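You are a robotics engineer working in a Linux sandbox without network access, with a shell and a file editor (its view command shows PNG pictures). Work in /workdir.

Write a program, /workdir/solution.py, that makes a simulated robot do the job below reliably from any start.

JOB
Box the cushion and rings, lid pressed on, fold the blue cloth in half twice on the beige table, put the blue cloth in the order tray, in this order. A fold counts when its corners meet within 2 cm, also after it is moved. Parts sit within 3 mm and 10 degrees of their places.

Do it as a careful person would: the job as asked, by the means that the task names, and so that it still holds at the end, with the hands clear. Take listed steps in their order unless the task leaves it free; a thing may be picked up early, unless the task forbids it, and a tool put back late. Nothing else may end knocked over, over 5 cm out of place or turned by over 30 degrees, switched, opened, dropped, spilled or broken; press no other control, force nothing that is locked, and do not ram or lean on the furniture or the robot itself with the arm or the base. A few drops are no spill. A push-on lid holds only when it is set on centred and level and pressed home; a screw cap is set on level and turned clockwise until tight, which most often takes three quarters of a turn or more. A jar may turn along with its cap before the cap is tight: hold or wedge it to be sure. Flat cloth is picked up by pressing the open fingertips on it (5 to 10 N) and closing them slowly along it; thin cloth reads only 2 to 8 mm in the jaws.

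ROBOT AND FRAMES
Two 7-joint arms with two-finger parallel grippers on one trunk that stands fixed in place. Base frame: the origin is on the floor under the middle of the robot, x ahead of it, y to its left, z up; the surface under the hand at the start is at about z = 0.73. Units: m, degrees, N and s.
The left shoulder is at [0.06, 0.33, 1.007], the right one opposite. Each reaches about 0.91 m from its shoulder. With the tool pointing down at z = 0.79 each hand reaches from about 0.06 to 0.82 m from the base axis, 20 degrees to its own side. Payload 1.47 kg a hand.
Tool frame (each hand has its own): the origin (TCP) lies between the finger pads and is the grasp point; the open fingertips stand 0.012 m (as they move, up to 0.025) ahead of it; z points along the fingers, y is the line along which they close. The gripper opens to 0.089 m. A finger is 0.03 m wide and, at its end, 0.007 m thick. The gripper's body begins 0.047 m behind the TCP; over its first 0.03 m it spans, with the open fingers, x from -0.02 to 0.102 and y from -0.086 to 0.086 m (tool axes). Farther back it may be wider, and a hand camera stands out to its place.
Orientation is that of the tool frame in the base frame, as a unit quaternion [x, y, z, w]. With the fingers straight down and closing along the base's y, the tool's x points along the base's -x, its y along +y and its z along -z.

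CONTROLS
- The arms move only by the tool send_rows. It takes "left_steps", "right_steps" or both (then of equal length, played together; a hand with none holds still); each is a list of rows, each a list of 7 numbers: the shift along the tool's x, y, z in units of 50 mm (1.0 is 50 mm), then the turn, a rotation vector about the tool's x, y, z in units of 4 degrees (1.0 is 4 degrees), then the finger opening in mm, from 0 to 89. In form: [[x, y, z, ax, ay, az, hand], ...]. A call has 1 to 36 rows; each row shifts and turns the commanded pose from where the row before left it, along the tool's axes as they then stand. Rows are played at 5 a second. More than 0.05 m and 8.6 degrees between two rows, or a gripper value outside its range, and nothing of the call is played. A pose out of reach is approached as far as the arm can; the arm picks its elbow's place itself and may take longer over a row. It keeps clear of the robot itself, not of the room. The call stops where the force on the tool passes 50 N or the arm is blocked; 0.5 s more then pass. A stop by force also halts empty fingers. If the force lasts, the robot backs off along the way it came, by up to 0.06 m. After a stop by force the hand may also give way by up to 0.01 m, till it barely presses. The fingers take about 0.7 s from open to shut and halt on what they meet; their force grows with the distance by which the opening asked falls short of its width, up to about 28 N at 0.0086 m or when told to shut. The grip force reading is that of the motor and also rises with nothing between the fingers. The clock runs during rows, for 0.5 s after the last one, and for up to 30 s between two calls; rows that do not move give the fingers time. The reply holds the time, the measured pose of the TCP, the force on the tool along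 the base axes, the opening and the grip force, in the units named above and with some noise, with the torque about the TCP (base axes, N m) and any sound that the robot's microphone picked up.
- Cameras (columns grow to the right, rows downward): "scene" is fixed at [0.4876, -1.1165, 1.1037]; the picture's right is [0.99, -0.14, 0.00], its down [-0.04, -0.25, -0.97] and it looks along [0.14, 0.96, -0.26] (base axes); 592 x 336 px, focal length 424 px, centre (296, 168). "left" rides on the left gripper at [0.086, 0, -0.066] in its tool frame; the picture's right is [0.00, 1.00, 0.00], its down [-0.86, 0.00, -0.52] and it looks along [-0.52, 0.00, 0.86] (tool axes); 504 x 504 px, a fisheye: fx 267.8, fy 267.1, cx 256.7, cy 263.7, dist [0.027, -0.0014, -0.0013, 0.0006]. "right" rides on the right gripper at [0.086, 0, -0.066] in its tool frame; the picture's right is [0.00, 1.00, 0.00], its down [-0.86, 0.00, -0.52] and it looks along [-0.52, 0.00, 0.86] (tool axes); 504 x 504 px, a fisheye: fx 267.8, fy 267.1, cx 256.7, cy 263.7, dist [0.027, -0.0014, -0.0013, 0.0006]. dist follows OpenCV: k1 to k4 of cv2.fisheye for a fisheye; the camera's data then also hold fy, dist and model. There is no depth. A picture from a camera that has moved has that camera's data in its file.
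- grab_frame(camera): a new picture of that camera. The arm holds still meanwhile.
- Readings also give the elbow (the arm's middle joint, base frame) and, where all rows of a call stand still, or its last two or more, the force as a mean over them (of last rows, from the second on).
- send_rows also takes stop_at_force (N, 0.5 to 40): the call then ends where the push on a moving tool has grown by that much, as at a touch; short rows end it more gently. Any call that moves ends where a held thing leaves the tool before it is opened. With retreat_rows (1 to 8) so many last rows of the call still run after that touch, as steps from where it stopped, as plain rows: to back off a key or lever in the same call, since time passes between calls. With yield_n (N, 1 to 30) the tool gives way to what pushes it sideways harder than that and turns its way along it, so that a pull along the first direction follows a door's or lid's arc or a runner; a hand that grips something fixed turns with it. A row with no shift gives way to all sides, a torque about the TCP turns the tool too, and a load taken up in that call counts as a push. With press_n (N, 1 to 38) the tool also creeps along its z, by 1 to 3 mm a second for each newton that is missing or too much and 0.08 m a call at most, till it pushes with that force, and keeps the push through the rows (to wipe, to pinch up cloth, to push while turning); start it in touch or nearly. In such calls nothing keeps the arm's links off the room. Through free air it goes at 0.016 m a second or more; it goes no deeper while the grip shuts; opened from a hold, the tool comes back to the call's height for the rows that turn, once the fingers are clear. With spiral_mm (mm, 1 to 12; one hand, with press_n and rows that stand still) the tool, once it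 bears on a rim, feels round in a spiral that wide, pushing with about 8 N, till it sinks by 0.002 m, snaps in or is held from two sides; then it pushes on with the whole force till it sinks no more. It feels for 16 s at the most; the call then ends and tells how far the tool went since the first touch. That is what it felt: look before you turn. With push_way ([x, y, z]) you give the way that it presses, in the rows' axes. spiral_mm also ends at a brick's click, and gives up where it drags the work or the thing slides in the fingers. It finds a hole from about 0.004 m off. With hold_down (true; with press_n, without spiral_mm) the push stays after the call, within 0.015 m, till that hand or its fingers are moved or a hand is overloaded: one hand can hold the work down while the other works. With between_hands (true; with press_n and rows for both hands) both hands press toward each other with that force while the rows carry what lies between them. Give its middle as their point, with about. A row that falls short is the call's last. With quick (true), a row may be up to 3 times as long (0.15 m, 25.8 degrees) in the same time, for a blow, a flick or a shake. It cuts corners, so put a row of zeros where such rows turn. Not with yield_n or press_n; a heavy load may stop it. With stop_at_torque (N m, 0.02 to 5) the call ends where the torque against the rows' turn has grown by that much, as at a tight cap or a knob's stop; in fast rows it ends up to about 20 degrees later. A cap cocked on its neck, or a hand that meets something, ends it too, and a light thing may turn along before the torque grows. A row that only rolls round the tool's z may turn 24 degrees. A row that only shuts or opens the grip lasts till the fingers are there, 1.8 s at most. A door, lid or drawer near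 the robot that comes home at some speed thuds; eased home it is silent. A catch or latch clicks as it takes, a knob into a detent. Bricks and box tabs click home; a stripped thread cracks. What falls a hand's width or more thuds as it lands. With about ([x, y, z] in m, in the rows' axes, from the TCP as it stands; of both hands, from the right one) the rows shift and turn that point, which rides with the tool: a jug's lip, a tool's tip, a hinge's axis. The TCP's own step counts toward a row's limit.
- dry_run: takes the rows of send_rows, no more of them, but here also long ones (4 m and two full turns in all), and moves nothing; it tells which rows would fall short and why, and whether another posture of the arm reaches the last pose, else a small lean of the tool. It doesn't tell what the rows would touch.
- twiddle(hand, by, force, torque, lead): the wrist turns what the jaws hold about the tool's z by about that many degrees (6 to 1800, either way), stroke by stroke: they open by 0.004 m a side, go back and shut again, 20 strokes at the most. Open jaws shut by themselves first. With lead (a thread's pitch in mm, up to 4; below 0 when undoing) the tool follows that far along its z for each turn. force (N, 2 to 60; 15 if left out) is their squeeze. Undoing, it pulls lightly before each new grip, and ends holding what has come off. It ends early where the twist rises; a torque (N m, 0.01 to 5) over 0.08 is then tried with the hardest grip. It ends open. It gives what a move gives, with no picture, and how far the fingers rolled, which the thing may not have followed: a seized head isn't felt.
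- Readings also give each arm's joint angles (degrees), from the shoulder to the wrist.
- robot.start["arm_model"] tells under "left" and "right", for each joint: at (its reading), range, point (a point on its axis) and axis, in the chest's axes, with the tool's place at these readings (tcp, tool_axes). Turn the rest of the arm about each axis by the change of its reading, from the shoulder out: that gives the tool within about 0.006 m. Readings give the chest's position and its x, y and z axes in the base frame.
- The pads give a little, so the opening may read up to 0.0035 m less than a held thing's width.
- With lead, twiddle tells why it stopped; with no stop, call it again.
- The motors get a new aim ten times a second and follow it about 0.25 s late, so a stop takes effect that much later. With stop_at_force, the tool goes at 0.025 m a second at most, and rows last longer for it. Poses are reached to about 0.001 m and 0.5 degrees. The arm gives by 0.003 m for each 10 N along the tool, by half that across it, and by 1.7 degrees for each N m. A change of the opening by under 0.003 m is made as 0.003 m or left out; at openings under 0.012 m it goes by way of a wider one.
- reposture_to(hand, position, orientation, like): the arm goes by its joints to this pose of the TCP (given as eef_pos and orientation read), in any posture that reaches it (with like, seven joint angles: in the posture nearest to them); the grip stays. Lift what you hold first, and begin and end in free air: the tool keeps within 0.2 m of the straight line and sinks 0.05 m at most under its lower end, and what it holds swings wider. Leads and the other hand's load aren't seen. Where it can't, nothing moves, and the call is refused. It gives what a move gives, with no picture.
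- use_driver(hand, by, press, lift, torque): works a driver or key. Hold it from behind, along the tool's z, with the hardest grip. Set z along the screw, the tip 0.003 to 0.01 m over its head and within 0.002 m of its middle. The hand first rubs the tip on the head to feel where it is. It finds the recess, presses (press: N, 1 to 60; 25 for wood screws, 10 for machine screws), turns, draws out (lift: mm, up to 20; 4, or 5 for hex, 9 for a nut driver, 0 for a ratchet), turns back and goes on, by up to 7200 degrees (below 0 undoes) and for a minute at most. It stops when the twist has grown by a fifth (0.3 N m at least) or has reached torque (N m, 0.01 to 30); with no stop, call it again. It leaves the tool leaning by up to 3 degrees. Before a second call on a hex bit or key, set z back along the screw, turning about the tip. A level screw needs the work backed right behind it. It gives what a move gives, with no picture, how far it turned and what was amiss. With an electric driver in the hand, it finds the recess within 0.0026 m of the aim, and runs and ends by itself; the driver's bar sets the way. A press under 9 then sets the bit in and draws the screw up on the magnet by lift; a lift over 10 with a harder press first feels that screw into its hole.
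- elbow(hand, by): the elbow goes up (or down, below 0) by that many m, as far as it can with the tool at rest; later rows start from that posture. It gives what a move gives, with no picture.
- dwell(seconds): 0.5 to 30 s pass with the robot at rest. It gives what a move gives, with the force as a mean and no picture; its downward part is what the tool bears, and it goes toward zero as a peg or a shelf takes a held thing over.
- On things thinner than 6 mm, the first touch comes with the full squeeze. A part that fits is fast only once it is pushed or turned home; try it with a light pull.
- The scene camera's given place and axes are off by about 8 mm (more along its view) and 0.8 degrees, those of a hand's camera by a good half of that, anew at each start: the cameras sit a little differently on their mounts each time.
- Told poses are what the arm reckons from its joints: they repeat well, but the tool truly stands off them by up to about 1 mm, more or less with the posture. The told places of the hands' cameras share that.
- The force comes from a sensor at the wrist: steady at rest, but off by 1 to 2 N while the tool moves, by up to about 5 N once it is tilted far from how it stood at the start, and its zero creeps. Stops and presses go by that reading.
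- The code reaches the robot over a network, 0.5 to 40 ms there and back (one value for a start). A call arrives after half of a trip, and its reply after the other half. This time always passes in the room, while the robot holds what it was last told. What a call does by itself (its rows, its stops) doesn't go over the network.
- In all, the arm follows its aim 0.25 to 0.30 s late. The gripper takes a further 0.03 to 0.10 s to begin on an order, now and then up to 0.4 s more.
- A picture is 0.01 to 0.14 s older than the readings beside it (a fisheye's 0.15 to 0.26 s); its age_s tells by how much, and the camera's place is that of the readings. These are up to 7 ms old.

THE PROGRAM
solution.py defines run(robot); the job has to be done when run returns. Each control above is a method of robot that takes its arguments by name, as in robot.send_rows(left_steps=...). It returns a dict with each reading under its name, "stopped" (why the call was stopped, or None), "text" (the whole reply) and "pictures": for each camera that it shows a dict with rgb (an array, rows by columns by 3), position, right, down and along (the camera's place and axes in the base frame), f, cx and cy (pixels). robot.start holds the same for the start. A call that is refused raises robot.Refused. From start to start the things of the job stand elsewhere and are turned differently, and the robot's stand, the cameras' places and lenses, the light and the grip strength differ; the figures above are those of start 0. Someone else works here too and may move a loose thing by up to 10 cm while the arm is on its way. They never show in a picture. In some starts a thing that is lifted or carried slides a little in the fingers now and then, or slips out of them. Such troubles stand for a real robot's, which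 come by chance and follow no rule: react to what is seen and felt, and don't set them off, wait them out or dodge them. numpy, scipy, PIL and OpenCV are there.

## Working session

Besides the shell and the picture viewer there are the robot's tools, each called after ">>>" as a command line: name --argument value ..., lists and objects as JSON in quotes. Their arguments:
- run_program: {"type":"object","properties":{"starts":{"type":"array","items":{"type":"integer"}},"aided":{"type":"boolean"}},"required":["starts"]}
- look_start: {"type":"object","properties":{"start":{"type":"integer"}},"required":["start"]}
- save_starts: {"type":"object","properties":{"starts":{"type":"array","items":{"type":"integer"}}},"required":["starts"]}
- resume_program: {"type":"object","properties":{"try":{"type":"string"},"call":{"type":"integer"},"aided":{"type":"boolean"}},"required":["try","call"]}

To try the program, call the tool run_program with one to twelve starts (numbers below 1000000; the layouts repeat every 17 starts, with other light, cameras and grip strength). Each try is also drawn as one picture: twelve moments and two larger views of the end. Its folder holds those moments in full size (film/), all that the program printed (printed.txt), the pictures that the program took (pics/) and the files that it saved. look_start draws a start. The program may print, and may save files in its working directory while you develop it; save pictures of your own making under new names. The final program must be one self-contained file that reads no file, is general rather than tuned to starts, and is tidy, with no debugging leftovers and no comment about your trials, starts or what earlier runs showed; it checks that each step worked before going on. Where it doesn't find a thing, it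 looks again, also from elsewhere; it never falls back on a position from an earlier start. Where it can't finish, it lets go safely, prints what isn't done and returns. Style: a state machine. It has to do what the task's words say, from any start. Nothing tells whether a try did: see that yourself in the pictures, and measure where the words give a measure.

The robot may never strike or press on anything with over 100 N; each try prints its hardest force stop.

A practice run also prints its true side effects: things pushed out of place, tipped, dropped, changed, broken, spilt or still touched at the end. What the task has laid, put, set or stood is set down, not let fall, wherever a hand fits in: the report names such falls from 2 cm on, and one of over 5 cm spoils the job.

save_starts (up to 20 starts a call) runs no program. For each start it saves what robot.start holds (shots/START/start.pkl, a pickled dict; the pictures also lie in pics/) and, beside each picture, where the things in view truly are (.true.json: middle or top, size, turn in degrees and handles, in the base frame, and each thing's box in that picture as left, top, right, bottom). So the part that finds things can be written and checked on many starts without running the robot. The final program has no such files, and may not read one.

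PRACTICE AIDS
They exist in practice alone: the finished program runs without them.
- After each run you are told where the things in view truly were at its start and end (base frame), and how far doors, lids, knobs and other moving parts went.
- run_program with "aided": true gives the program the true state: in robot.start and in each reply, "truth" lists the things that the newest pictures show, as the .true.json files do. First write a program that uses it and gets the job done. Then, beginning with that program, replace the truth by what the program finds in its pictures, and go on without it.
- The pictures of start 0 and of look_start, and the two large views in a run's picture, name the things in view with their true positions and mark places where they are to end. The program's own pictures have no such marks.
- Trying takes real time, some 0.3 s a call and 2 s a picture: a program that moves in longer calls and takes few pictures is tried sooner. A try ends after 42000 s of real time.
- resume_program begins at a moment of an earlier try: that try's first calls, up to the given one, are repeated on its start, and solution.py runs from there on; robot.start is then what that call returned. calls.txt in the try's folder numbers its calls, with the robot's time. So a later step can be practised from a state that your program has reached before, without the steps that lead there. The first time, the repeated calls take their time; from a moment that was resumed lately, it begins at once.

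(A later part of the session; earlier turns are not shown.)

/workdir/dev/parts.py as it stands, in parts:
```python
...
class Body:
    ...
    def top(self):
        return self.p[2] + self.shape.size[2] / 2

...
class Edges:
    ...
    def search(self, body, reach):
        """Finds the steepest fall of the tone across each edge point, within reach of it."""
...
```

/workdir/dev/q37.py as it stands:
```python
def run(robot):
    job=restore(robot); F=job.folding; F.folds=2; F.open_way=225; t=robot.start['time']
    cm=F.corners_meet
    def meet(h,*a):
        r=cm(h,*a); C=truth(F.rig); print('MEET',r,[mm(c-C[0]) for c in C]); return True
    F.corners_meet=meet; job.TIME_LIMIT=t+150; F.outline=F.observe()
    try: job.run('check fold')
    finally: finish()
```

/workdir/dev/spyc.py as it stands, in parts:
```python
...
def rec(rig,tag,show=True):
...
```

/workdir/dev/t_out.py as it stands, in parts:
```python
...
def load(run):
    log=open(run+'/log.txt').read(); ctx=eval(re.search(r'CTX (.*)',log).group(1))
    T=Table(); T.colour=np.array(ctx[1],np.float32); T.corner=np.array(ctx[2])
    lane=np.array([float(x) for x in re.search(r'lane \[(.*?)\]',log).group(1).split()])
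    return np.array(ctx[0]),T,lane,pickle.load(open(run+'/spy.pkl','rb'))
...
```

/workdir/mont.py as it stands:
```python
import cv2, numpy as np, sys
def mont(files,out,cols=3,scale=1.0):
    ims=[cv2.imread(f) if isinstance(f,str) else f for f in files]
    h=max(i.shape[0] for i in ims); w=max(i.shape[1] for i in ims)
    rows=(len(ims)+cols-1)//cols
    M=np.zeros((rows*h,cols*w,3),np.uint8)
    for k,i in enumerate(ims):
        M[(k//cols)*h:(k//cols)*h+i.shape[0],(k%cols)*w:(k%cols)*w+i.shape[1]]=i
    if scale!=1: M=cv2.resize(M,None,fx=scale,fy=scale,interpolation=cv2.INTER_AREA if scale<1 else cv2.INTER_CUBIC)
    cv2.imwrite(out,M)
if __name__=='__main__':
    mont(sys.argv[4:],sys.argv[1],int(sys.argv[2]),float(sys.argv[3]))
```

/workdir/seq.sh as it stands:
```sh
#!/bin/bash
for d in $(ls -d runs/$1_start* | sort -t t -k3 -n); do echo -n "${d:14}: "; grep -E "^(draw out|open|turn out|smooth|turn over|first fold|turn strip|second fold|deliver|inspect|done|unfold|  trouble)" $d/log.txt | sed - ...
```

>>> run_program --starts '[118,119,120,121,122,123,124,125,126,127,128,129]' --aided true

```text
start 118: the program ran to its end; ended at 676 s after 399 calls; force stops 0; side effects: none; picture: runs/132_start118/film.png
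truly, at the start (base frame, m): ring box middle [0.319, -0.092, 0.747], turned -8.0 degrees; ring cushion middle [0.502, -0.052, 0.75], turned 45.0 degrees; copper ring middle [0.368, -0.207, 0.75], turned -85.0 degrees; copper ring middle [0.329, -0.26, 0.75], turned 154.0 degrees; copper ring middle [0.324, -0.336, 0.741], turned -121.0 degrees; ring box lid middle [0.624, -0.234, 0.745], turned 150.0 degrees; blue cloth middle [0.414, 0.175, 0.746], its own corners [[0.485, 0.106, 0.731], [0.417, 0.185, 0.731], [0.295, 0.23, 0.731], [0.475, 0.167, 0.731]], 25% lying open; beige table top [0.646, 0.152, 0.73], turned 90.0 degrees; order tray top [0.443, 0.501, 0.734], turned -86.0 degrees; grey work board middle [0.406, -0.177, 0.737], turned -85.0 degrees; order tray middle [0.443, 0.501, 0.744], turned -86.0 degrees
truly, at the end (base frame, m): ring box middle [0.617, -0.094, 0.738], turned 0.0 degrees; ring box lid middle [0.617, -0.094, 0.762], turned -180.0 degrees; blue cloth middle [0.429, 0.51, 0.749], its own corners [[0.484, 0.425, 0.735], [0.492, 0.439, 0.749], [0.484, 0.423, 0.744], [0.479, 0.424, 0.743]], 18% lying open; beige table top [0.646, 0.152, 0.73], turned 90.0 degrees; order tray top [0.443, 0.501, 0.734], turned -86.0 degrees; grey work board middle [0.406, -0.177, 0.737], turned -85.0 degrees; order tray middle [0.443, 0.501, 0.744], turned -86.0 degrees

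start 119: the program ran to its end; ended at 1775 s after 1030 calls; force stops 0; side effects: none; picture: runs/132_start119/film.png
truly, at the start (base frame, m): ring box middle [0.346, -0.172, 0.746], turned 132.0 degrees; ring cushion middle [0.556, -0.238, 0.742], turned -166.0 degrees; copper ring middle [0.394, -0.297, 0.75], turned -97.0 degrees; copper ring middle [0.593, -0.387, 0.741], turned 5.0 degrees; copper ring middle [0.251, -0.288, 0.741], turned -143.0 degrees; ring box lid middle [0.422, -0.386, 0.754], turned 14.0 degrees; blue cloth middle [0.414, 0.066, 0.751], its own corners [[0.482, 0.007, 0.731], [0.414, 0.086, 0.731], [0.319, 0.152, 0.731], [0.475, 0.034, 0.736]], 18% lying open; beige table top [0.596, 0.052, 0.73], turned 90.0 degrees; order tray top [0.431, 0.35, 0.734], turned -103.0 degrees; order tray middle [0.431, 0.35, 0.744], turned -103.0 degrees; grey work board middle [0.366, -0.298, 0.737], turned -90.0 degrees
truly, at the end (base frame, m): ring box middle [0.638, -0.294, 0.738], turned 177.0 degrees; ring box lid middle [0.638, -0.294, 0.762], turned -3.0 degrees; blue cloth middle [0.428, 0.357, 0.746], its own corners [[0.455, 0.256, 0.738], [0.46, 0.28, 0.75], [0.434, 0.268, 0.739], [0.451, 0.256, 0.738]], 20% lying open; beige table top [0.596, 0.052, 0.73], turned 90.0 degrees; order tray top [0.431, 0.35, 0.734], turned -103.0 degrees; order tray middle [0.431, 0.35, 0.744], turned -103.0 degrees; grey work board middle [0.367, -0.305, 0.737], turned -90.0 degrees

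start 120: the program ran to its end; ended at 2138 s after 1172 calls; force stops 0; side effects: none; picture: runs/132_start120/film.png
truly, at the start (base frame, m): ring box middle [0.389, -0.129, 0.746], turned -106.0 degrees; ring cushion middle [0.358, -0.028, 0.742], turned -17.0 degrees; copper ring middle [0.392, -0.258, 0.75], turned -29.0 degrees; copper ring middle [0.292, -0.219, 0.75], turned -93.0 degrees; copper ring middle [0.496, -0.242, 0.741], turned 1.0 degrees; ring box lid middle [0.288, -0.15, 0.754], turned -17.0 degrees; blue cloth middle [0.454, 0.051, 0.746], its own corners [[0.51, -0.028, 0.731], [0.457, 0.06, 0.731], [0.365, 0.16, 0.731], [0.518, 0.037, 0.731]], 28% lying open; beige table top [0.596, 0.102, 0.73], turned 90.0 degrees; order tray top [0.419, 0.434, 0.734], turned -73.0 degrees; grey work board middle [0.361, -0.256, 0.737], turned -87.0 degrees
truly, at the end (base frame, m): ring box middle [0.576, -0.311, 0.738], turned -175.0 degrees; ring box lid middle [0.576, -0.311, 0.762], turned 5.0 degrees; blue cloth middle [0.399, 0.019, 0.737], its own corners [[0.301, -0.082, 0.748], [0.539, 0.034, 0.731], [0.355, 0.229, 0.745], [0.419, -0.038, 0.77]], 46% lying open; beige table top [0.596, 0.102, 0.73], turned 90.0 degrees; order tray top [0.419, 0.434, 0.734], turned -73.0 degrees; grey work board middle [0.366, -0.273, 0.737], turned -89.0 degrees; order tray middle [0.419, 0.434, 0.744], turned -73.0 degrees

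start 121: the program ran to its end; ended at 2024 s after 1128 calls; force stops 0; side effects: none; picture: runs/132_start121/film.png
truly, at the start (base frame, m): ring box middle [0.422, -0.08, 0.747], turned 107.0 degrees; ring cushion middle [0.402, -0.2, 0.751], turned -42.0 degrees; copper ring middle [0.492, -0.164, 0.75], turned -36.0 degrees; copper ring middle [0.514, -0.086, 0.75], turned -63.0 degrees; copper ring middle [0.607, 0.03, 0.741], turned 71.0 degrees; ring box lid middle [0.624, -0.122, 0.751], turned 79.0 degrees; blue cloth middle [0.522, 0.2, 0.747], its own corners [[0.576, 0.117, 0.733], [0.513, 0.198, 0.731], [0.444, 0.309, 0.731], [0.566, 0.224, 0.731]], 24% lying open; beige table top [0.696, 0.202, 0.73], turned 90.0 degrees; order tray top [0.48, 0.528, 0.734], turned -116.0 degrees; order tray middle [0.48, 0.528, 0.744], turned -116.0 degrees; grey work board middle [0.498, -0.155, 0.737], turned -86.0 degrees
truly, at the end (base frame, m): ring box middle [0.706, -0.218, 0.738], turned 2.0 degrees; ring box lid middle [0.706, -0.218, 0.762], turned 2.0 degrees; blue cloth middle [0.456, 0.154, 0.734], its own corners [[0.422, 0.345, 0.738], [0.583, 0.269, 0.747], [0.519, -0.003, 0.731], [0.514, 0.048, 0.734]], 59% lying open; beige table top [0.696, 0.202, 0.73], turned 90.0 degrees; order tray top [0.48, 0.528, 0.734], turned -116.0 degrees; grey work board middle [0.498, -0.155, 0.737], turned -86.0 degrees; order tray middle [0.48, 0.528, 0.744], turned -116.0 degrees

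start 122: the program ran to its end; ended at 1876 s after 1028 calls; force stops 0; side effects: none; picture: runs/132_start122/film.png
truly, at the start (base frame, m): ring box middle [0.292, -0.216, 0.747], turned 126.0 degrees; ring cushion middle [0.439, -0.122, 0.751], turned -162.0 degrees; copper ring middle [0.392, -0.191, 0.75], turned 118.0 degrees; copper ring middle [0.266, -0.353, 0.741], turned -18.0 degrees; copper ring middle [0.324, -0.357, 0.741], turned 132.0 degrees; ring box lid middle [0.292, -0.05, 0.754], turned -125.0 degrees; blue cloth middle [0.431, 0.129, 0.746], its own corners [[0.494, 0.043, 0.731], [0.43, 0.132, 0.731], [0.338, 0.237, 0.731], [0.498, 0.132, 0.731]], 28% lying open; beige table top [0.596, 0.152, 0.73], turned 90.0 degrees; order tray top [0.382, 0.446, 0.734], turned -100.0 degrees; grey work board middle [0.377, -0.156, 0.737], turned -75.0 degrees; order tray middle [0.382, 0.446, 0.744], turned -100.0 degrees
truly, at the end (base frame, m): ring box middle [0.598, -0.198, 0.738], turned -178.0 degrees; ring box lid middle [0.598, -0.198, 0.762], turned -178.0 degrees; blue cloth middle [0.411, 0.095, 0.736], its own corners [[0.492, 0.028, 0.734], [0.366, 0.279, 0.743], [0.575, 0.146, 0.735], [0.42, -0.097, 0.74]], 57% lying open; beige table top [0.596, 0.152, 0.73], turned 90.0 degrees; order tray top [0.382, 0.446, 0.734], turned -100.0 degrees; order tray middle [0.382, 0.446, 0.744], turned -100.0 degrees; grey work board middle [0.37, -0.171, 0.737], turned -73.0 degrees

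start 123: the program ran to its end; ended at 1796 s after 932 calls; force stops 0; side effects: none; picture: runs/132_start123/film.png
truly, at the start (base frame, m): ring box middle [0.303, -0.178, 0.744], turned -107.0 degrees; ring cushion middle [0.372, -0.375, 0.742], turned -14.0 degrees; copper ring middle [0.448, -0.226, 0.75], turned 115.0 degrees; copper ring middle [0.416, -0.264, 0.75], turned -111.0 degrees; copper ring middle [0.483, -0.142, 0.75], turned 137.0 degrees; ring box lid middle [0.623, -0.088, 0.745], turned -115.0 degrees; blue cloth middle [0.454, 0.107, 0.745], its own corners [[0.505, 0.022, 0.731], [0.441, 0.1, 0.731], [0.36, 0.228, 0.731], [0.521, 0.087, 0.731]], 26% lying open; beige table top [0.646, 0.152, 0.73], turned 90.0 degrees; order tray top [0.432, 0.491, 0.734], turned -107.0 degrees; grey work board middle [0.416, -0.198, 0.737], turned -90.0 degrees; order tray middle [0.432, 0.491, 0.744], turned -107.0 degrees
truly, at the end (base frame, m): ring box middle [0.629, -0.262, 0.738], turned -178.0 degrees; ring box lid middle [0.629, -0.262, 0.762], turned -178.0 degrees; blue cloth middle [0.518, 0.137, 0.733], its own corners [[0.665, -0.021, 0.739], [0.627, 0.279, 0.731], [0.374, 0.299, 0.731], [0.379, 0.0, 0.747]], 90% lying open; beige table top [0.646, 0.152, 0.73], turned 90.0 degrees; order tray top [0.432, 0.491, 0.734], turned -107.0 degrees; grey work board middle [0.416, -0.199, 0.737], turned -90.0 degrees; order tray middle [0.432, 0.491, 0.744], turned -107.0 degrees

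start 124: the program ran to its end; ended at 2023 s after 1055 calls; force stops 0; side effects: none; picture: runs/132_start124/film.png
truly, at the start (base frame, m): ring box middle [0.472, -0.085, 0.747], turned -116.0 degrees; ring cushion middle [0.619, -0.093, 0.749], turned -25.0 degrees; copper ring middle [0.498, -0.162, 0.75], turned 151.0 degrees; copper ring middle [0.407, -0.055, 0.75], turned 154.0 degrees; copper ring middle [0.343, -0.206, 0.741], turned -109.0 degrees; ring box lid middle [0.588, -0.327, 0.751], turned -54.0 degrees; blue cloth middle [0.486, 0.169, 0.746], its own corners [[0.537, 0.081, 0.731], [0.478, 0.174, 0.731], [0.423, 0.294, 0.731], [0.552, 0.193, 0.731]], 25% lying open; beige table top [0.696, 0.152, 0.73], turned 90.0 degrees; order tray top [0.535, 0.469, 0.734], turned -86.0 degrees; grey work board middle [0.492, -0.183, 0.737], turned -97.0 degrees; order tray middle [0.535, 0.469, 0.744], turned -86.0 degrees
truly, at the end (base frame, m): ring box middle [0.697, -0.259, 0.738], turned 179.0 degrees; ring box lid middle [0.697, -0.259, 0.762], turned -1.0 degrees; blue cloth middle [0.434, 0.092, 0.737], its own corners [[0.391, 0.321, 0.731], [0.51, 0.064, 0.758], [0.471, -0.101, 0.741], [0.466, 0.094, 0.733]], 36% lying open; beige table top [0.696, 0.152, 0.73], turned 90.0 degrees; order tray top [0.535, 0.469, 0.734], turned -86.0 degrees; grey work board middle [0.489, -0.188, 0.737], turned -95.0 degrees; order tray middle [0.535, 0.469, 0.744], turned -86.0 degrees

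start 125: the program ran to its end; ended at 669 s after 405 calls; force stops 0; side effects: none; picture: runs/132_start125/film.png
truly, at the start (base frame, m): ring box middle [0.279, -0.35, 0.746], turned -136.0 degrees; ring cushion middle [0.51, -0.154, 0.747], turned 5.0 degrees; copper ring middle [0.422, -0.285, 0.75], turned 96.0 degrees; copper ring middle [0.625, -0.269, 0.741], turned 15.0 degrees; copper ring middle [0.642, -0.191, 0.741], turned 126.0 degrees; ring box lid middle [0.486, -0.357, 0.752], turned 169.0 degrees; blue cloth middle [0.421, 0.054, 0.745], its own corners [[0.494, -0.011, 0.731], [0.436, 0.084, 0.731], [0.286, 0.116, 0.739], [0.498, 0.039, 0.731]], 27% lying open; beige table top [0.646, 0.102, 0.73], turned 90.0 degrees; order tray top [0.442, 0.418, 0.734], turned -122.0 degrees; grey work board middle [0.379, -0.242, 0.737], turned -85.0 degrees
truly, at the end (base frame, m): ring box middle [0.647, -0.319, 0.738], turned -180.0 degrees; ring box lid middle [0.647, -0.319, 0.762], turned 180.0 degrees; blue cloth middle [0.433, 0.43, 0.744], its own corners [[0.473, 0.335, 0.746], [0.471, 0.337, 0.735], [0.468, 0.328, 0.737], [0.465, 0.33, 0.739]], 23% lying open; beige table top [0.646, 0.102, 0.73], turned 90.0 degrees; order tray top [0.442, 0.418, 0.734], turned -122.0 degrees; order tray middle [0.442, 0.418, 0.744], turned -122.0 degrees; grey work board middle [0.379, -0.242, 0.737], turned -85.0 degrees

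start 126: the program ran to its end; ended at 1111 s after 643 calls; force stops 0; side effects: none; picture: runs/132_start126/film.png
truly, at the start (base frame, m): ring box middle [0.479, -0.032, 0.738], turned 5.0 degrees; ring cushion middle [0.529, -0.284, 0.747], turned -161.0 degrees; copper ring middle [0.385, -0.2, 0.75], turned -110.0 degrees; copper ring middle [0.526, -0.119, 0.741], turned -130.0 degrees; copper ring middle [0.311, -0.214, 0.75], turned 80.0 degrees; ring box lid middle [0.51, -0.215, 0.751], turned 177.0 degrees; blue cloth middle [0.482, 0.215, 0.746], its own corners [[0.531, 0.117, 0.731], [0.491, 0.215, 0.731], [0.406, 0.355, 0.731], [0.553, 0.213, 0.731]], 26% lying open; beige table top [0.646, 0.152, 0.73], turned 90.0 degrees; order tray top [0.44, 0.492, 0.734], turned -105.0 degrees; grey work board middle [0.38, -0.213, 0.737], turned -84.0 degrees; order tray middle [0.44, 0.492, 0.744], turned -105.0 degrees
truly, at the end (base frame, m): ring box middle [0.694, -0.252, 0.738], turned -3.0 degrees; ring box lid middle [0.694, -0.252, 0.762], turned 178.0 degrees; blue cloth middle [0.446, 0.502, 0.742], its own corners [[0.476, 0.396, 0.741], [0.483, 0.4, 0.735], [0.475, 0.411, 0.752], [0.469, 0.404, 0.748]], 24% lying open; beige table top [0.646, 0.152, 0.73], turned 90.0 degrees; order tray top [0.441, 0.492, 0.734], turned -105.0 degrees; grey work board middle [0.38, -0.213, 0.737], turned -84.0 degrees; order tray middle [0.441, 0.492, 0.744], turned -105.0 degrees

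start 127: the program ran to its end; ended at 1837 s after 958 calls; force stops 0; side effects: none; picture: runs/132_start127/film.png
truly, at the start (base frame, m): ring box middle [0.622, -0.084, 0.744], turned 16.0 degrees; ring cushion middle [0.443, -0.346, 0.742], turned 151.0 degrees; copper ring middle [0.515, -0.189, 0.75], turned 81.0 degrees; copper ring middle [0.401, -0.079, 0.75], turned -85.0 degrees; copper ring middle [0.511, -0.086, 0.75], turned 179.0 degrees; ring box lid middle [0.64, -0.166, 0.751], turned 18.0 degrees; blue cloth middle [0.474, 0.145, 0.747], its own corners [[0.54, 0.068, 0.732], [0.479, 0.16, 0.731], [0.395, 0.243, 0.731], [0.532, 0.136, 0.731]], 26% lying open; beige table top [0.696, 0.152, 0.73], turned 90.0 degrees; order tray top [0.529, 0.445, 0.734], turned -113.0 degrees; order tray middle [0.529, 0.445, 0.744], turned -113.0 degrees; grey work board middle [0.503, -0.155, 0.737], turned -86.0 degrees
truly, at the end (base frame, m): ring box middle [0.713, -0.264, 0.738], turned 2.0 degrees; ring box lid middle [0.713, -0.264, 0.762], turned 2.0 degrees; blue cloth middle [0.582, 0.086, 0.735], its own corners [[0.723, 0.243, 0.735], [0.685, -0.055, 0.738], [0.435, -0.066, 0.736], [0.45, 0.234, 0.739]], 79% lying open; beige table top [0.696, 0.152, 0.73], turned 90.0 degrees; order tray top [0.529, 0.445, 0.734], turned -113.0 degrees; order tray middle [0.529, 0.445, 0.744], turned -113.0 degrees; grey work board middle [0.499, -0.177, 0.737], turned -80.0 degrees

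start 128: the program ran to its end; ended at 1666 s after 888 calls; force stops 0; side effects: none; picture: runs/132_start128/film.png
truly, at the start (base frame, m): ring box middle [0.37, -0.125, 0.743], turned -34.0 degrees; ring cushion middle [0.507, -0.208, 0.749], turned 31.0 degrees; copper ring middle [0.39, -0.277, 0.75], turned -79.0 degrees; copper ring middle [0.272, -0.443, 0.741], turned 156.0 degrees; copper ring middle [0.25, -0.158, 0.741], turned 149.0 degrees; ring box lid middle [0.414, -0.421, 0.752], turned 138.0 degrees; blue cloth middle [0.407, 0.118, 0.747], its own corners [[0.449, 0.022, 0.731], [0.418, 0.127, 0.731], [0.361, 0.23, 0.731], [0.488, 0.106, 0.731]], 26% lying open; beige table top [0.596, 0.052, 0.73], turned 90.0 degrees; order tray top [0.37, 0.396, 0.734], turned -93.0 degrees; grey work board middle [0.383, -0.283, 0.737], turned -96.0 degrees; order tray middle [0.37, 0.396, 0.744], turned -93.0 degrees
truly, at the end (base frame, m): ring box middle [0.594, -0.361, 0.738], turned 2.0 degrees; ring box lid middle [0.594, -0.361, 0.762], turned -178.0 degrees; blue cloth middle [0.428, 0.108, 0.742], its own corners [[0.404, 0.16, 0.737], [0.384, 0.174, 0.736], [0.496, 0.052, 0.744], [0.514, -0.026, 0.733]], 34% lying open; beige table top [0.596, 0.052, 0.73], turned 90.0 degrees; order tray top [0.37, 0.396, 0.734], turned -93.0 degrees; grey work board middle [0.381, -0.288, 0.737], turned -95.0 degrees; order tray middle [0.37, 0.396, 0.744], turned -93.0 degrees

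start 129: the program ran to its end; ended at 1863 s after 1044 calls; force stops 0; side effects: none; picture: runs/132_start129/film.png
truly, at the start (base frame, m): ring box middle [0.318, -0.051, 0.744], turned 85.0 degrees; ring cushion middle [0.414, -0.12, 0.751], turned 57.0 degrees; copper ring middle [0.338, -0.242, 0.75], turned -15.0 degrees; copper ring middle [0.256, -0.358, 0.741], turned 74.0 degrees; copper ring middle [0.516, -0.136, 0.741], turned 127.0 degrees; ring box lid middle [0.455, -0.275, 0.754], turned 4.0 degrees; blue cloth middle [0.398, 0.106, 0.747], its own corners [[0.469, 0.035, 0.731], [0.389, 0.109, 0.731], [0.284, 0.161, 0.731], [0.457, 0.086, 0.732]], 24% lying open; beige table top [0.596, 0.152, 0.73], turned 90.0 degrees; order tray top [0.383, 0.49, 0.734], turned -94.0 degrees; grey work board middle [0.361, -0.2, 0.737], turned -93.0 degrees; order tray middle [0.383, 0.49, 0.744], turned -94.0 degrees
truly, at the end (base frame, m): ring box middle [0.611, -0.26, 0.738], turned 0.0 degrees; ring box lid middle [0.611, -0.26, 0.762], turned 0.0 degrees; blue cloth middle [0.378, 0.501, 0.745], its own corners [[0.439, 0.417, 0.742], [0.436, 0.422, 0.735], [0.437, 0.415, 0.736], [0.437, 0.409, 0.736]], 23% lying open; beige table top [0.596, 0.152, 0.73], turned 90.0 degrees; order tray top [0.383, 0.49, 0.734], turned -94.0 degrees; grey work board middle [0.361, -0.2, 0.737], turned -93.0 degrees; order tray middle [0.383, 0.49, 0.744], turned -94.0 degrees
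```

```bash
cd /workdir; cat > norm.sh <<'E'
#!/bin/bash
for d in runs/$1_*; do [ -f $d/log.txt ] || cp $d/printed.txt $d/log.txt; [ -f $d/log0.txt ] || cp $d/log.txt $d/log0.txt; sed -E 's/^ *[0-9]+ s: //' $d/log0.txt > $d/log.txt; done
E
chmod +x norm.sh; ./norm.sh 132; sed -i 's/|deliver|/|check fold|deliver|/; s#s/deliver/DL/#s/check fold/C/;s/deliver/DL/#' seq.sh; ./seq.sh 132; for d in runs/132_*; do echo "${d:14}"; grep -E "STRIP|MEET|thickness" $d/log.txt | sed -E 's/ +thickness: ([0-9.-]+) mm at the corner, ([0-9.-]+).*/\1,\2/; s/^ +//; s/, /,/g; s/turn strip//' | awk '/^[0-9-]/{t=$0; next} /STRIP/{printf "%s%s", (n++?"\n":""), $0; next} {printf " | %s %s", t, substr($0,6)} END{print ""}'; done
```

```text
118: D o o O F1 t F2 C DL i done 
119: D ! D o o ! o s T F1 t F2 C ! D o D o D ! D o o F1 t F2 D o D o D o o s T F1 ! F1 ! F1 ! s F1 t F2 C DL i 
120: D o o s T s T F1 t F2 C ! D o D o o D o o D o o F1 ! s T F1 t D o o s F1 t D o o s T F1 D o D o D o o ! 
121: D o o ! o ! o s T F1 t F2 C ! D o D o D o o O s T s F1 t F2 C ! D o o ! o ! o ! o O s F1 t F2 D o D o D o o ! 
122: D o ! o o F1 D o D o D o D o o s T F1 ! F1 t F2 C ! D o D o D o D o o D o o O s F1 t F2 C ! D o D o D o o ! 
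123: D o o O F1 t F2 C ! D o D o D o D o D o o o D ! D o D o o D o D o o D o o O s T F1 D o o ! 
124: ! D o o s F1 t F2 C ! D o o s T s F1 D o D o D o D o D o o O O s F1 ! F1 D o D o D o o O O ! s D o o ! 
125: D o o o F1 t F2 C DL i done 
126: ! D o D o o O O s F1 D o o s T F1 t F2 C DL i done 
127: ! D o o O F1 D o o o D o D o D o D o D o o o D ! D ! D o o o ! o D o o s T s T F1 t D o D o o ! 
128: D o o ! o ! o ! o ! o D o D o o o o D o o ! o D o o s F1 t F2 C DL i ! D o o ! o D o D o D o D o D o D o ! 
129: D o o O F1 t F2 C DL i ! D o D o D o o O s T s F1 t F2 ! F2 ! F2 ! F2 ! D o D o D o o s F1 t F2 ! F2 ! F2 C DL i done 
118
STRIP  [3,2,17] [13,7,18] | 4.1,4.8 r True XY 15>13 3D 21>13 9,8 -3,3 0,10 4,2 dz 3 | 4.2,4.7 l True XY 20>18 3D 21>18 2,4 -1,8 14,-1 0,3 dz 3
119
STRIP  [8,5,4] [23,6,10] | 3.3,4.3 r False XY 27>25 3D 29>25 8,1 2,10 1,24 9,1 dz 2
STRIP  [-6,9,-1] [8,9,13]
STRIP  [14,13,18] [2,6,-1] | 3.2,5.0 r False XY 24>25 3D 32>27 7,0 1,3 7,23 25,9 dz 12 | 4.6,5.3 l True XY 30>26 3D 34>26 0,1 -2,5 2,25 22,8 dz 3
120
STRIP  [-12,4,12] [10,10,3] | 2.6,4.0 r False XY 35>34 3D 38>38 21,0 11,6 0,9 4,31 dz 15
STRIP  [-3,1,7] [15,3,-1]
STRIP  [-18,7,0] [2,5,8]
STRIP draw out [-5,32,-6] [-3,6,6]
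121
STRIP  [2,4,-8] [8,0,3] | 2.1,3.6 r False XY 33>32 3D 33>32 1,7 33,10 5,2 32,15 dz 2
STRIP  [0,11,4] [20,6,12] | 3.3,4.4 r False XY 23>24 3D 26>24 8,1 1,24 1,8 8,6 dz 2
STRIP  [-2,-2,12] [9,3,0]
122
STRIP draw out [0,14,13] [3,14,0]
STRIP  [-23,21,3] [-13,0,12] | 2.7,4.1 r False XY 27>27 3D 30>32 2,22 1,-1 5,1 7,26 dz 18
STRIP  [-5,7,13] [20,-4,-2] | 2.7,4.2 r False XY 37>38 3D 38>38 14,17 -2,8 7,5 24,35 dz 2
123
STRIP  [-4,3,10] [4,5,9] | 3.3,4.7 r False XY 16>15 3D 24>15 12,13 0,6 8,16 10,1 dz 2
STRIP draw out [1,9,-1] [-20,16,4]
124
STRIP  [-6,12,9] [3,3,11] | 3.0,4.1 r False XY 27>28 3D 27>28 26,0 17,3 0,2 -2,5 dz 1
STRIP draw out [-23,17,7] [-3,-9,5]
STRIP draw out [-16,57,4] [39,28,-10]
125
STRIP  [6,7,13] [8,9,10] | 4.5,4.8 r True XY 10>9 3D 15>9 9,0 1,4 2,5 6,1 dz 3 | 4.4,4.8 l True XY 11>11 3D 12>11 10,-3 0,-4 1,0 6,-4 dz 3
126
STRIP draw out [-26,7,-1] [-6,7,6]
STRIP  [-4,14,12] [9,8,13] | 3.8,4.7 r True XY 13>11 3D 24>11 7,1 -1,5 6,11 -2,3 dz 5 | 4.1,4.5 l True XY 16>12 3D 22>13 7,-3 0,1 4,9 10,8 dz 3
127
STRIP draw out [-7,18,7] [11,14,7]
STRIP  [-34,26,-9] [14,21,-4]
128
STRIP  [13,-1,13] [2,2,1] | 3.5,4.4 r True XY 24>23 3D 24>23 15,0 -3,13 6,5 14,5 dz 1
129
STRIP  [10,3,4] [2,0,11] | 3.8,4.5 r True XY 14>10 3D 25>10 8,9 2,6 8,8 8,-1 dz 3 | 3.4,4.7 l False XY 30>31 3D 31>33 0,10 6,9 5,10 28,-3 dz 13
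STRIP  [-6,0,2] [-10,-1,-4]
STRIP  [-1,7,9] [-9,1,0] | 3.9,4.5 r True XY 11>12 3D 13>12 10,10 9,2 1,2 5,2 dz 2 | 4.3,4.7 l True XY 13>13 3D 13>13 14,3 7,1 1,0 9,-1 dz 3
```

```bash
cd /workdir; cat > sv.py <<'E'
# flat cloth before fold 1 and strip after it
import re,glob,cv2,sys,numpy as np
from mont import mont
F=[]
for f in sorted(glob.glob(f'runs/{sys.argv[1]}_*/log.txt')):
    ns=[]
    for l in open(f):
        if m:=re.search(r'observe top(\d+)',l): ns.append(int(m[1]))
        if 'STRIP' in l:
            o=[eval(x) for x in re.findall(r'\[.*?\]',l)]
            if max(np.hypot(q[0],q[1]-6) for q in o)<float(sys.argv[2]): continue
            a,b=(cv2.imread(f.replace('log.txt',f'top{n:02d}.png')) for n in ns[-2:])
            im=np.vstack([a[40:440,60:460],b[40:280,60:460]]); cv2.putText(im,f.split('start')[1][:3]+f'.{ns[-1]} '+' '.join('%d,%d'%tuple(q[:2]) for q in o),(5,230),0,0.9,(0,255,0),2); F.append(im)
print(len(F)); mont(F,'v/a.png',7,0.56)
E
python3 sv.py 132 17
```

```text
11
```

View /workdir/v/a.png

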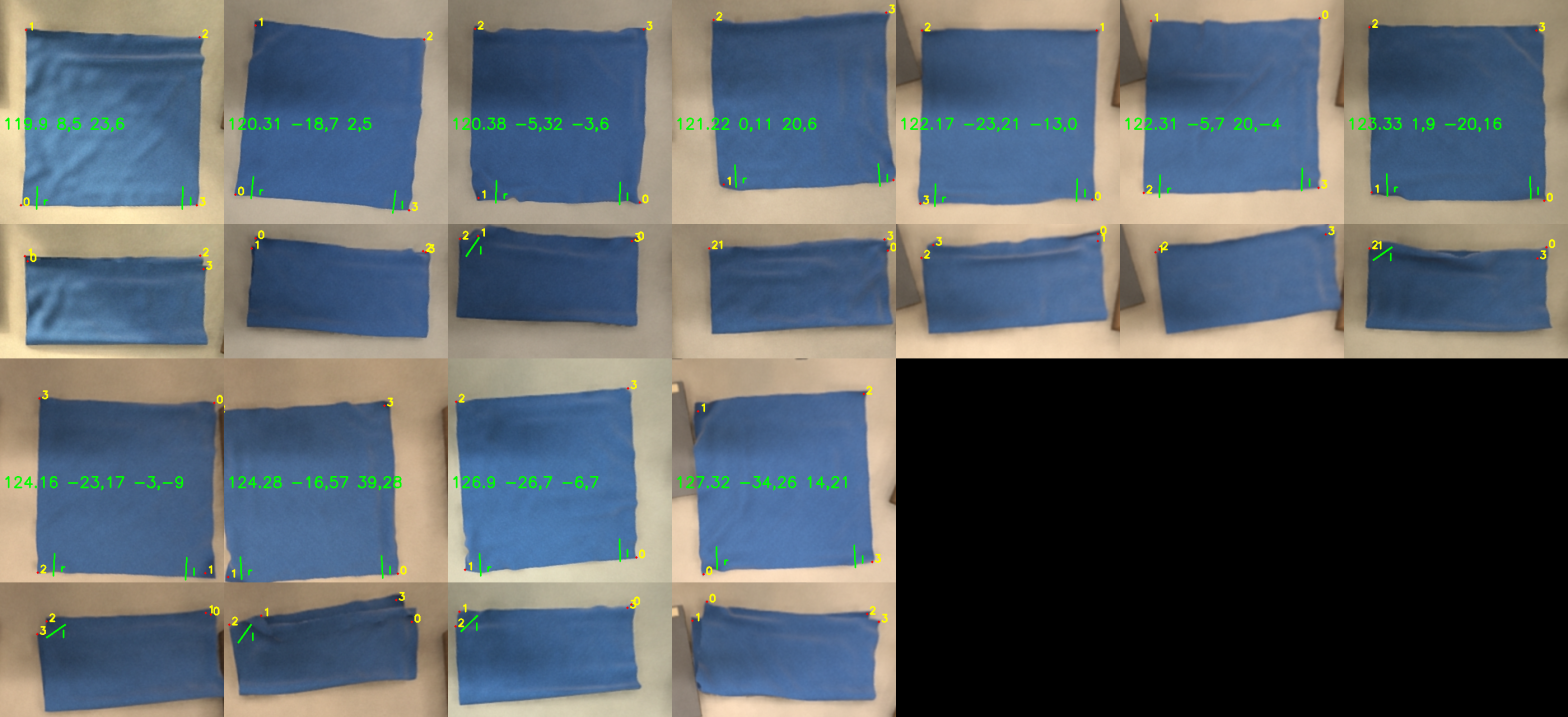

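```bash
cd /workdir; sed -n 31,93p dev/spyc.py | cut -c1-190; awk '/^first fold/{n++} n==3' runs/132_start122/log.txt | head -26 | cut -c1-150
```

```text
    if C is None: return
    if tag=='before' or 'pairs' not in LAST:
        LAST['C0']=C; o=np.argsort(C[:,0])
        if st=='first_fold': LAST['pairs']=list(zip(sorted(o[:2],key=lambda i:C[i,1]),sorted(o[2:],key=lambda i:C[i,1])))
        elif st=='deliver' and not LAST.get('order'): LAST['order']=list(np.argsort(C[:,2]))
        elif st=='second_fold':
            r=sorted(o[:2],key=lambda i:C[i,2]); LAST['order']=[r[0],r[1]]+sorted(o[2:],key=lambda i:(i-r[0])%2)
        if st!='first_fold': LAST['pairs']=[(LAST['order'][0],k) for k in LAST['order'][1:]]
    P=LAST['pairs']; Rz=turn_z(0 if tag in('before','pinched') else 45-LAST.get('yaw',45)) if st=='deliver' else np.eye(3)
    m=' '.join(','.join(map(str,mm(Rz@(C[b]-C[a])))) for a,b in P)
    if st!='deliver': m+=' slid '+' '.join(','.join(map(str,mm((C-LAST['C0'])[a,:2]))) for a in sorted({a for a,b in P}))
    if st!='first_fold' and (tag in('ironed','let_go') or st=='deliver'): m+=f" XY {mm(max(np.linalg.norm((a-b)[:2]) for a in C for b in C))} 3D {mm(max(np.linalg.norm(a-b) for a in C for b 
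    REC.append(dict(t=rig.reading['time'],state=st,tag=tag,C=C,pairs=P,tips={h:rig.pose(h).p+0.025*rig.pose(h).R[:,2] for h in SHOULDER}))
    if show: print(f"{rig.reading['time']:6.1f}   {st[:6]} {tag:8} {m}")
def _state(n):
    f=getattr(Folding,n)
    def g(self):
        LAST['state']=n; LAST['ey']=0
        try: return f(self)
        finally:
            LAST['state']=''
            if LAST['ey']>self.cell.tray.middle[1]+0.08: print(f"   elbow y up to {LAST['ey']:.3f}")
    setattr(Folding,n,g)
for _n in ('size_up','draw_out','peel','open_out','turn_out','smooth','turn_over','first_fold','turn_strip','second_fold','deliver'):
    if hasattr(Folding,_n): _state(_n)
_snd=Rig.send
def snd(self,rows,**o):
    r=_snd(self,rows,**o); LAST['ey']=max(LAST['ey'],self.reading['left_elbow'][1]); return r
Rig.send=snd
_pinch=Folding.pinch
def pinch(self,places,yaws,*a,**k):
    for h,xy in places.items():
        d=direction(yaws[h]+90)*0.02; cv2.line(TOP['im'],tpx(xy-d),tpx(xy+d),(0,255,0),2); cv2.putText(TOP['im'],h[0],tpx(xy+0.012),0,0.6,(0,255,0),2)
    tsave(); rec(self.rig,'before',LAST['state']=='deliver')
    try:
        _pinch(self,places,yaws,*a,**k); rec(self.rig,'pinched',LAST['state']!='first_fold')
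    finally: print(f"{self.rig.reading['time']:6.1f} pinch",*[f"{h[0]} {self.rig.width(h)*1000:.1f}mm {self.rig.squeeze(h):.0f}N" for h in places],*([] if LAST['state'] in ('first_fold','sec
Folding.pinch=pinch
_iron=Folding.iron
def iron(self,*a,**k):
    _iron(self,*a,**k); rec(self.rig,'ironed')
Folding.iron=iron
_sl=Folding.slide
def sl(self,start,yaw,turn,goal):
    def rel(a):
        C=truth(self.rig)
        if C is None: return ''
        P=sorted(((i,j) for i in range(4) for j in range(4) if i!=j and C[i,2]<=C[j,2] and np.linalg.norm(C[i]-C[j])<0.06),key=min)
        return ' '.join(f'{i}{j}:'+','.join(map(str,mm(turn_z(a)@(C[j]-C[i])))) for i,j in P)
    a=rel(turn); _sl(self,start,yaw,turn,goal); print('       slide',a[:50],'->',rel(0)[:50])
Folding.slide=sl
_lo=Folding.lift_off
def lo(self,*a,**k):
    rec(self.rig,'stroked',LAST.get('verbose')); _lo(self,*a,**k)
Folding.lift_off=lo
_dr=Folding.drop
def dr(self,*a):
    LAST['yaw']=self.rig.pose('left').yaw; rec(self.rig,'landed',False); _dr(self,*a); rec(self.rig,'dropped')
Folding.drop=dr
_lg=Folding.let_go
def lg(self,*a,**k):
    rec(self.rig,'laid'); _lg(self,*a,**k); rec(self.rig,'let_go')
Folding.let_go=lg
first fold
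 848.4 sight right -2,0
 848.4 sight right -1,-2
 861.2 pinch l 3.9mm 5N r 3.6mm 3N
 866.0 sight left 1,0
 866.0 sight right 3,0
 868.0 sight left 2,1
 868.0 sight right 4,-1
 888.6   first_ ironed   -23,21,4 -12,1,12 slid -24,-1 6,0
 909.5   first_ ironed   -23,21,3 -13,0,12 slid -25,2 5,-1
size up
 915.2 observe top17 cover 0.55 true [295, 18, 316, 31] quad [153, 317, 154, 319] flaw 13
       STRIP turn strip [-23, 21, 3] [-13, 0, 12]
turn strip
       slide 10:-1,-13,12 23:-23,-21,3 -> 10:-2,-13,12 23:-20,-19,4
size up
 938.4 observe top18 cover 0.54 true [294, 18, 312, 28] quad [316, 159, 313, 150] flaw 8
second fold
 945.2 sight right -1,-12 1,1
 953.7 sight right 1,-22 21,-3
 970.0   second pinched  -1,-12,13 280,-22,22 270,-1,2 slid 5,1
 970.0 pinch l 3.3mm 12N r 3.3mm 28N
 976.1 sight left
 976.1 sight right -3,-10 -1,3
 978.2 sight left none
 978.2 sight right -2,-9 -1,3
```

```bash
cd /workdir; cat > f1g.py <<'E'
import pickle,glob,sys,re,numpy as np
mm=lambda v:','.join(map(str,(np.atleast_1d(v)*1000).round().astype(int)))
for f in sorted(sum((glob.glob(f'runs/{n}_*/rec.pkl') for n in sys.argv[1:]),[])):
    R=[r for r in pickle.load(open(f,'rb')) if r['state']=='first_fold']; CL=pickle.load(open(f.replace('rec.','close.'),'rb'))
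    W={float(m[1]):m.groups()[1:] for m in re.finditer(r'([\d.]+) pinch l ([\d.]+)mm \d+N r ([\d.]+)',open(f.replace('rec.pkl','log.txt')).read())}
    idx=[i for i,r in enumerate(R) if r['tag']=='before']+[len(R)]
    for a,b in zip(idx,idx[1:]):
        S=R[a:b]; T={}
        for r in S: T.setdefault(r['tag'],[]).append(r)
        if len(T.get('ironed',[]))<2: continue
        pin=T['pinched'][0]; i0,i1=T['ironed'][:2]; w=W[min(W,key=lambda t:abs(t-pin['t']))]; s=f.split('start')[1][:3]+f" {pin['t']:4.0f}"
        for (i,j),h,ww in zip(S[0]['pairs'],('right','left'),w[::-1]):
            e=[e for e in CL if pin['t']<e['t']<i0['t'] and e['hand']==h]; C=e[-1]['C']; r=[x['r'] for x in e if x['r'] is not None]
            s+=f" |{ww} p{mm(pin['C'][j]-pin['tips'][h]):11} e{mm(r[-1]-C[i,:2]) if r else '-':5} h{mm(C[j]-C[i]):11} top{mm((i1['C'][j]-C[i])[:2]):7} bot{mm((i1['C'][i]-C[i])[:2]):7} ={mm((i1['C'][j]-i1['C'][i])[:2]):7}"
        print(s)
E
python3 f1g.py 132
```

```text
118  418 |4.1 p-2,-22,-1   e3,2   h52,7,30     top-1,-1   bot-4,-3   =3,2     |2.4 p4,26,6      e0,-4  h49,-2,35    top-15,10  bot-28,3   =13,7   
119  502 |2.2 p1,-27,2     e-2,0  h46,5,24     top7,4     bot-1,-1   =8,5     |2.2 p2,25,2      e1,-2  h50,1,32     top14,6    bot-9,0    =23,6   
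119  954 |3.3 p2,-22,5     e2,4   h50,15,18    top-14,11  bot-8,2    =-6,9    |3.3 p1,27,5      e1,-1  h48,6,31     top-9,28   bot-17,19  =8,9    
119 1523 |2.2 p14,-20,3    e-2,-1 h58,6,35     top12,13   bot-2,0    =14,13   |3.0 p2,6,32      e-1,0  h38,-16,49   top-20,11  bot-22,5   =2,6    
120  606 |2.9 p1,-25,1     e-1,-1 h50,6,34     top-7,6    bot5,2     =-12,4   |10.7 p9,27,5      e-     h28,21,7     top-73,26  bot-83,16  =10,10  
120 1326 |3.2 p6,-30,8     e1,-5  h54,-5,40    top-19,0   bot-16,-1  =-3,1    |10.7 p7,19,20     e-1,-2 h45,-7,45    top12,5    bot-3,2    =15,3   
120 1579 |2.9 p-1,-26,10   e-7,5  h40,7,27     top-26,2   bot-8,-5   =-18,7   |3.2 p4,21,-3     e-1,2  h52,-4,26    top-11,6   bot-13,1   =2,5    
120 1918 |9.6 p-3,-6,30    e7,-2  h44,30,51    top-32,6   bot-27,-26 =-5,32   |2.9 p3,27,21     e0,-2  h45,-1,46    top-27,-17 bot-24,-23 =-3,6   
121  507 |2.9 p0,-20,9     e-6,-9 h39,0,22     top-56,9   bot-58,5   =2,4     |2.9 p3,17,17     e-7,4  h41,-5,34    top6,9     bot-2,9    =8,0    
121 1160 |3.2 p1,1,29      e-3,-1 h37,40,61    top1,6     bot1,-5    =0,11    |2.3 p-1,19,5     e-3,0  h46,2,37     top20,6    bot0,0     =20,6   
121 1654 |2.3 p3,-23,9     e-3,-6 h44,11,29    top-29,-24 bot-27,-22 =-2,-2   |2.9 p0,19,21     e-2,-1 h42,2,45     top-5,-13  bot-14,-16 =9,3    
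122  370 |3.3 p4,-22,12    e-4,2  h39,19,34    top-15,1   bot-15,-13 =0,14    |3.3 p-1,18,10    e-5,6  h42,8,31     top-6,2    bot-9,-12  =3,14   
122  861 |3.6 p2,-17,10    e4,-1  h50,14,34    top-27,18  bot-4,-3   =-23,21  |3.9 p3,28,3      e2,1   h52,5,24     top-38,-1  bot-25,-1  =-13,0  
122 1503 |2.4 p8,-25,4     e-2,3  h53,6,37     top-1,16   bot4,9     =-5,7    |3.6 p2,9,9       e4,0   h59,-19,36   top2,6     bot-18,10  =20,-4  
123  400 |3.7 p0,-23,4     e-1,1  h48,8,35     top-1,6    bot3,3     =-4,3    |3.1 p2,20,15     e-5,-4 h40,-5,41    top-28,13  bot-32,8   =4,5    
123 1621 |3.1 p3,-26,9     e-3,0  h43,7,30     top-3,7    bot-4,-2   =1,9     |2.7 p1,25,14     e-11,5 h28,13,44    top-17,18  bot3,2     =-20,16 
124  424 |2.5 p16,-27,-3   e0,0   h63,16,24    top-5,10   bot1,-2    =-6,12   |8.4 p15,23,15    e-1,4  h54,12,30    top-28,4   bot-31,1   =3,3    
124  928 |2.5 p4,-28,-4    e-2,2  h49,18,15    top-23,17  bot0,0     =-23,17  |3.1 p3,12,24     e2,1   h49,-13,54   top-16,-8  bot-13,1   =-3,-9  
124 1466 |4.8 p-1,-3,15    e-4,2  h39,37,48    top-36,79  bot-20,22  =-16,57  |3.1 p0,26,7      e-4,13 h46,15,21    top-17,49  bot-56,21  =39,28  
125  405 |2.4 p-1,-14,0    e-2,-3 h49,13,27    top2,10    bot-4,3    =6,7     |2.4 p3,25,14     e3,-1  h50,-1,44    top9,11    bot1,2     =8,9    
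126  548 |3.1 p7,-19,-3    e0,2   h56,19,25    top-25,7   bot1,0     =-26,7   |3.1 p5,24,-5     e2,4   h56,8,31     top-12,8   bot-6,1    =-6,7   
126  841 |3.1 p-1,-18,0    e-1,-3 h46,9,30     top-17,10  bot-13,-4  =-4,14   |2.4 p9,26,10     e2,5   h55,4,42     top7,15    bot-2,7    =9,8    
127  437 |2.8 p1,-22,8     e1,7   h50,15,34    top-36,19  bot-29,1   =-7,18   |2.8 p2,25,7      e6,-1  h56,2,33     top-23,21  bot-34,7   =11,14  
127 1569 |3.9 p4,-25,13    e-20,-3 h27,7,11     top-66,2   bot-32,-24 =-34,26  |2.8 p3,5,36      e1,6   h44,-13,52   top5,25    bot-9,4    =14,21  
128  962 |6.0 p4,-27,9     e-1,-2 h50,12,37    top-22,-35 bot-35,-34 =13,-1   |2.5 p-3,26,6     e-7,6  h41,21,21    top-39,-28 bot-41,-30 =2,2    
129  401 |8.0 p1,-28,-2    e1,-1  h49,5,27     top6,-2    bot-4,-5   =10,3    |2.4 p1,23,8      e-1,-6 h45,-2,30    top-5,4    bot-7,4    =2,0    
129 1089 |3.2 p5,-27,12    e-7,-5 h39,0,27     top-16,-5  bot-10,-5  =-6,0    |3.6 p5,27,14     e-3,-8 h45,-2,40    top-16,-3  bot-6,-2   =-10,-1 
129 1486 |2.7 p4,-24,12    e-3,5  h43,17,39    top1,5     bot2,-2    =-1,7    |2.4 p0,19,20     e-1,-6 h41,-2,38    top-20,6   bot-11,5   =-9,1   
```

```bash
cd /workdir; for v in old 067 v3 v4 v5 v6 v7 v8 v9 v10; do echo "== $v"; grep -A2 -E "def (fold|first_fold|double|fold_once|halve)" dev/folding_$v.py | grep '"""' | cut -c1-170; done
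```

```text
== old
        """Lifts the cloth by the line between the middles of its sides, and trails it out doubled."""
== 067
        """Pinches an edge beside these corners, carries it over on to the opposite corners and strokes it flat."""
        """Folds the far half of the cloth on to the near half."""
== v3
        """Pinches an edge beside these corners, carries it over on to the opposite corners and strokes it flat."""
        """Folds the far half of the cloth on to the near half."""
== v4
        """Takes an edge beside these corners, carries it over on to the opposite corners and strokes it flat."""
        """Folds the far half of the cloth on to the near half."""
== v5
        """Takes an edge beside these corners, carries it over on to the opposite corners and strokes it flat.
        """Folds the far half of the cloth on to the near half."""
== v6
        """Takes an edge beside these corners, carries it over on to the opposite corners and strokes it flat.
        """Folds the far half of the cloth on to the near half."""
== v7
        """Takes an edge beside these corners, carries it over on to the opposite corners and strokes it flat.
        """Folds the far half of the cloth on to the near half."""
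== v8
        """Takes an edge beside these corners, carries it over on to the opposite corners and strokes it flat.
        """Folds the far half of the cloth on to the near half."""
== v9
        """Takes an edge beside these corners, carries it over on to the opposite corners and strokes it flat.
        """Folds the far half of the cloth on to the near half."""
== v10
        """Takes an edge beside these corners, carries it over on to the opposite corners and strokes it flat.
        """Folds the far half of the cloth on to the near half."""
```

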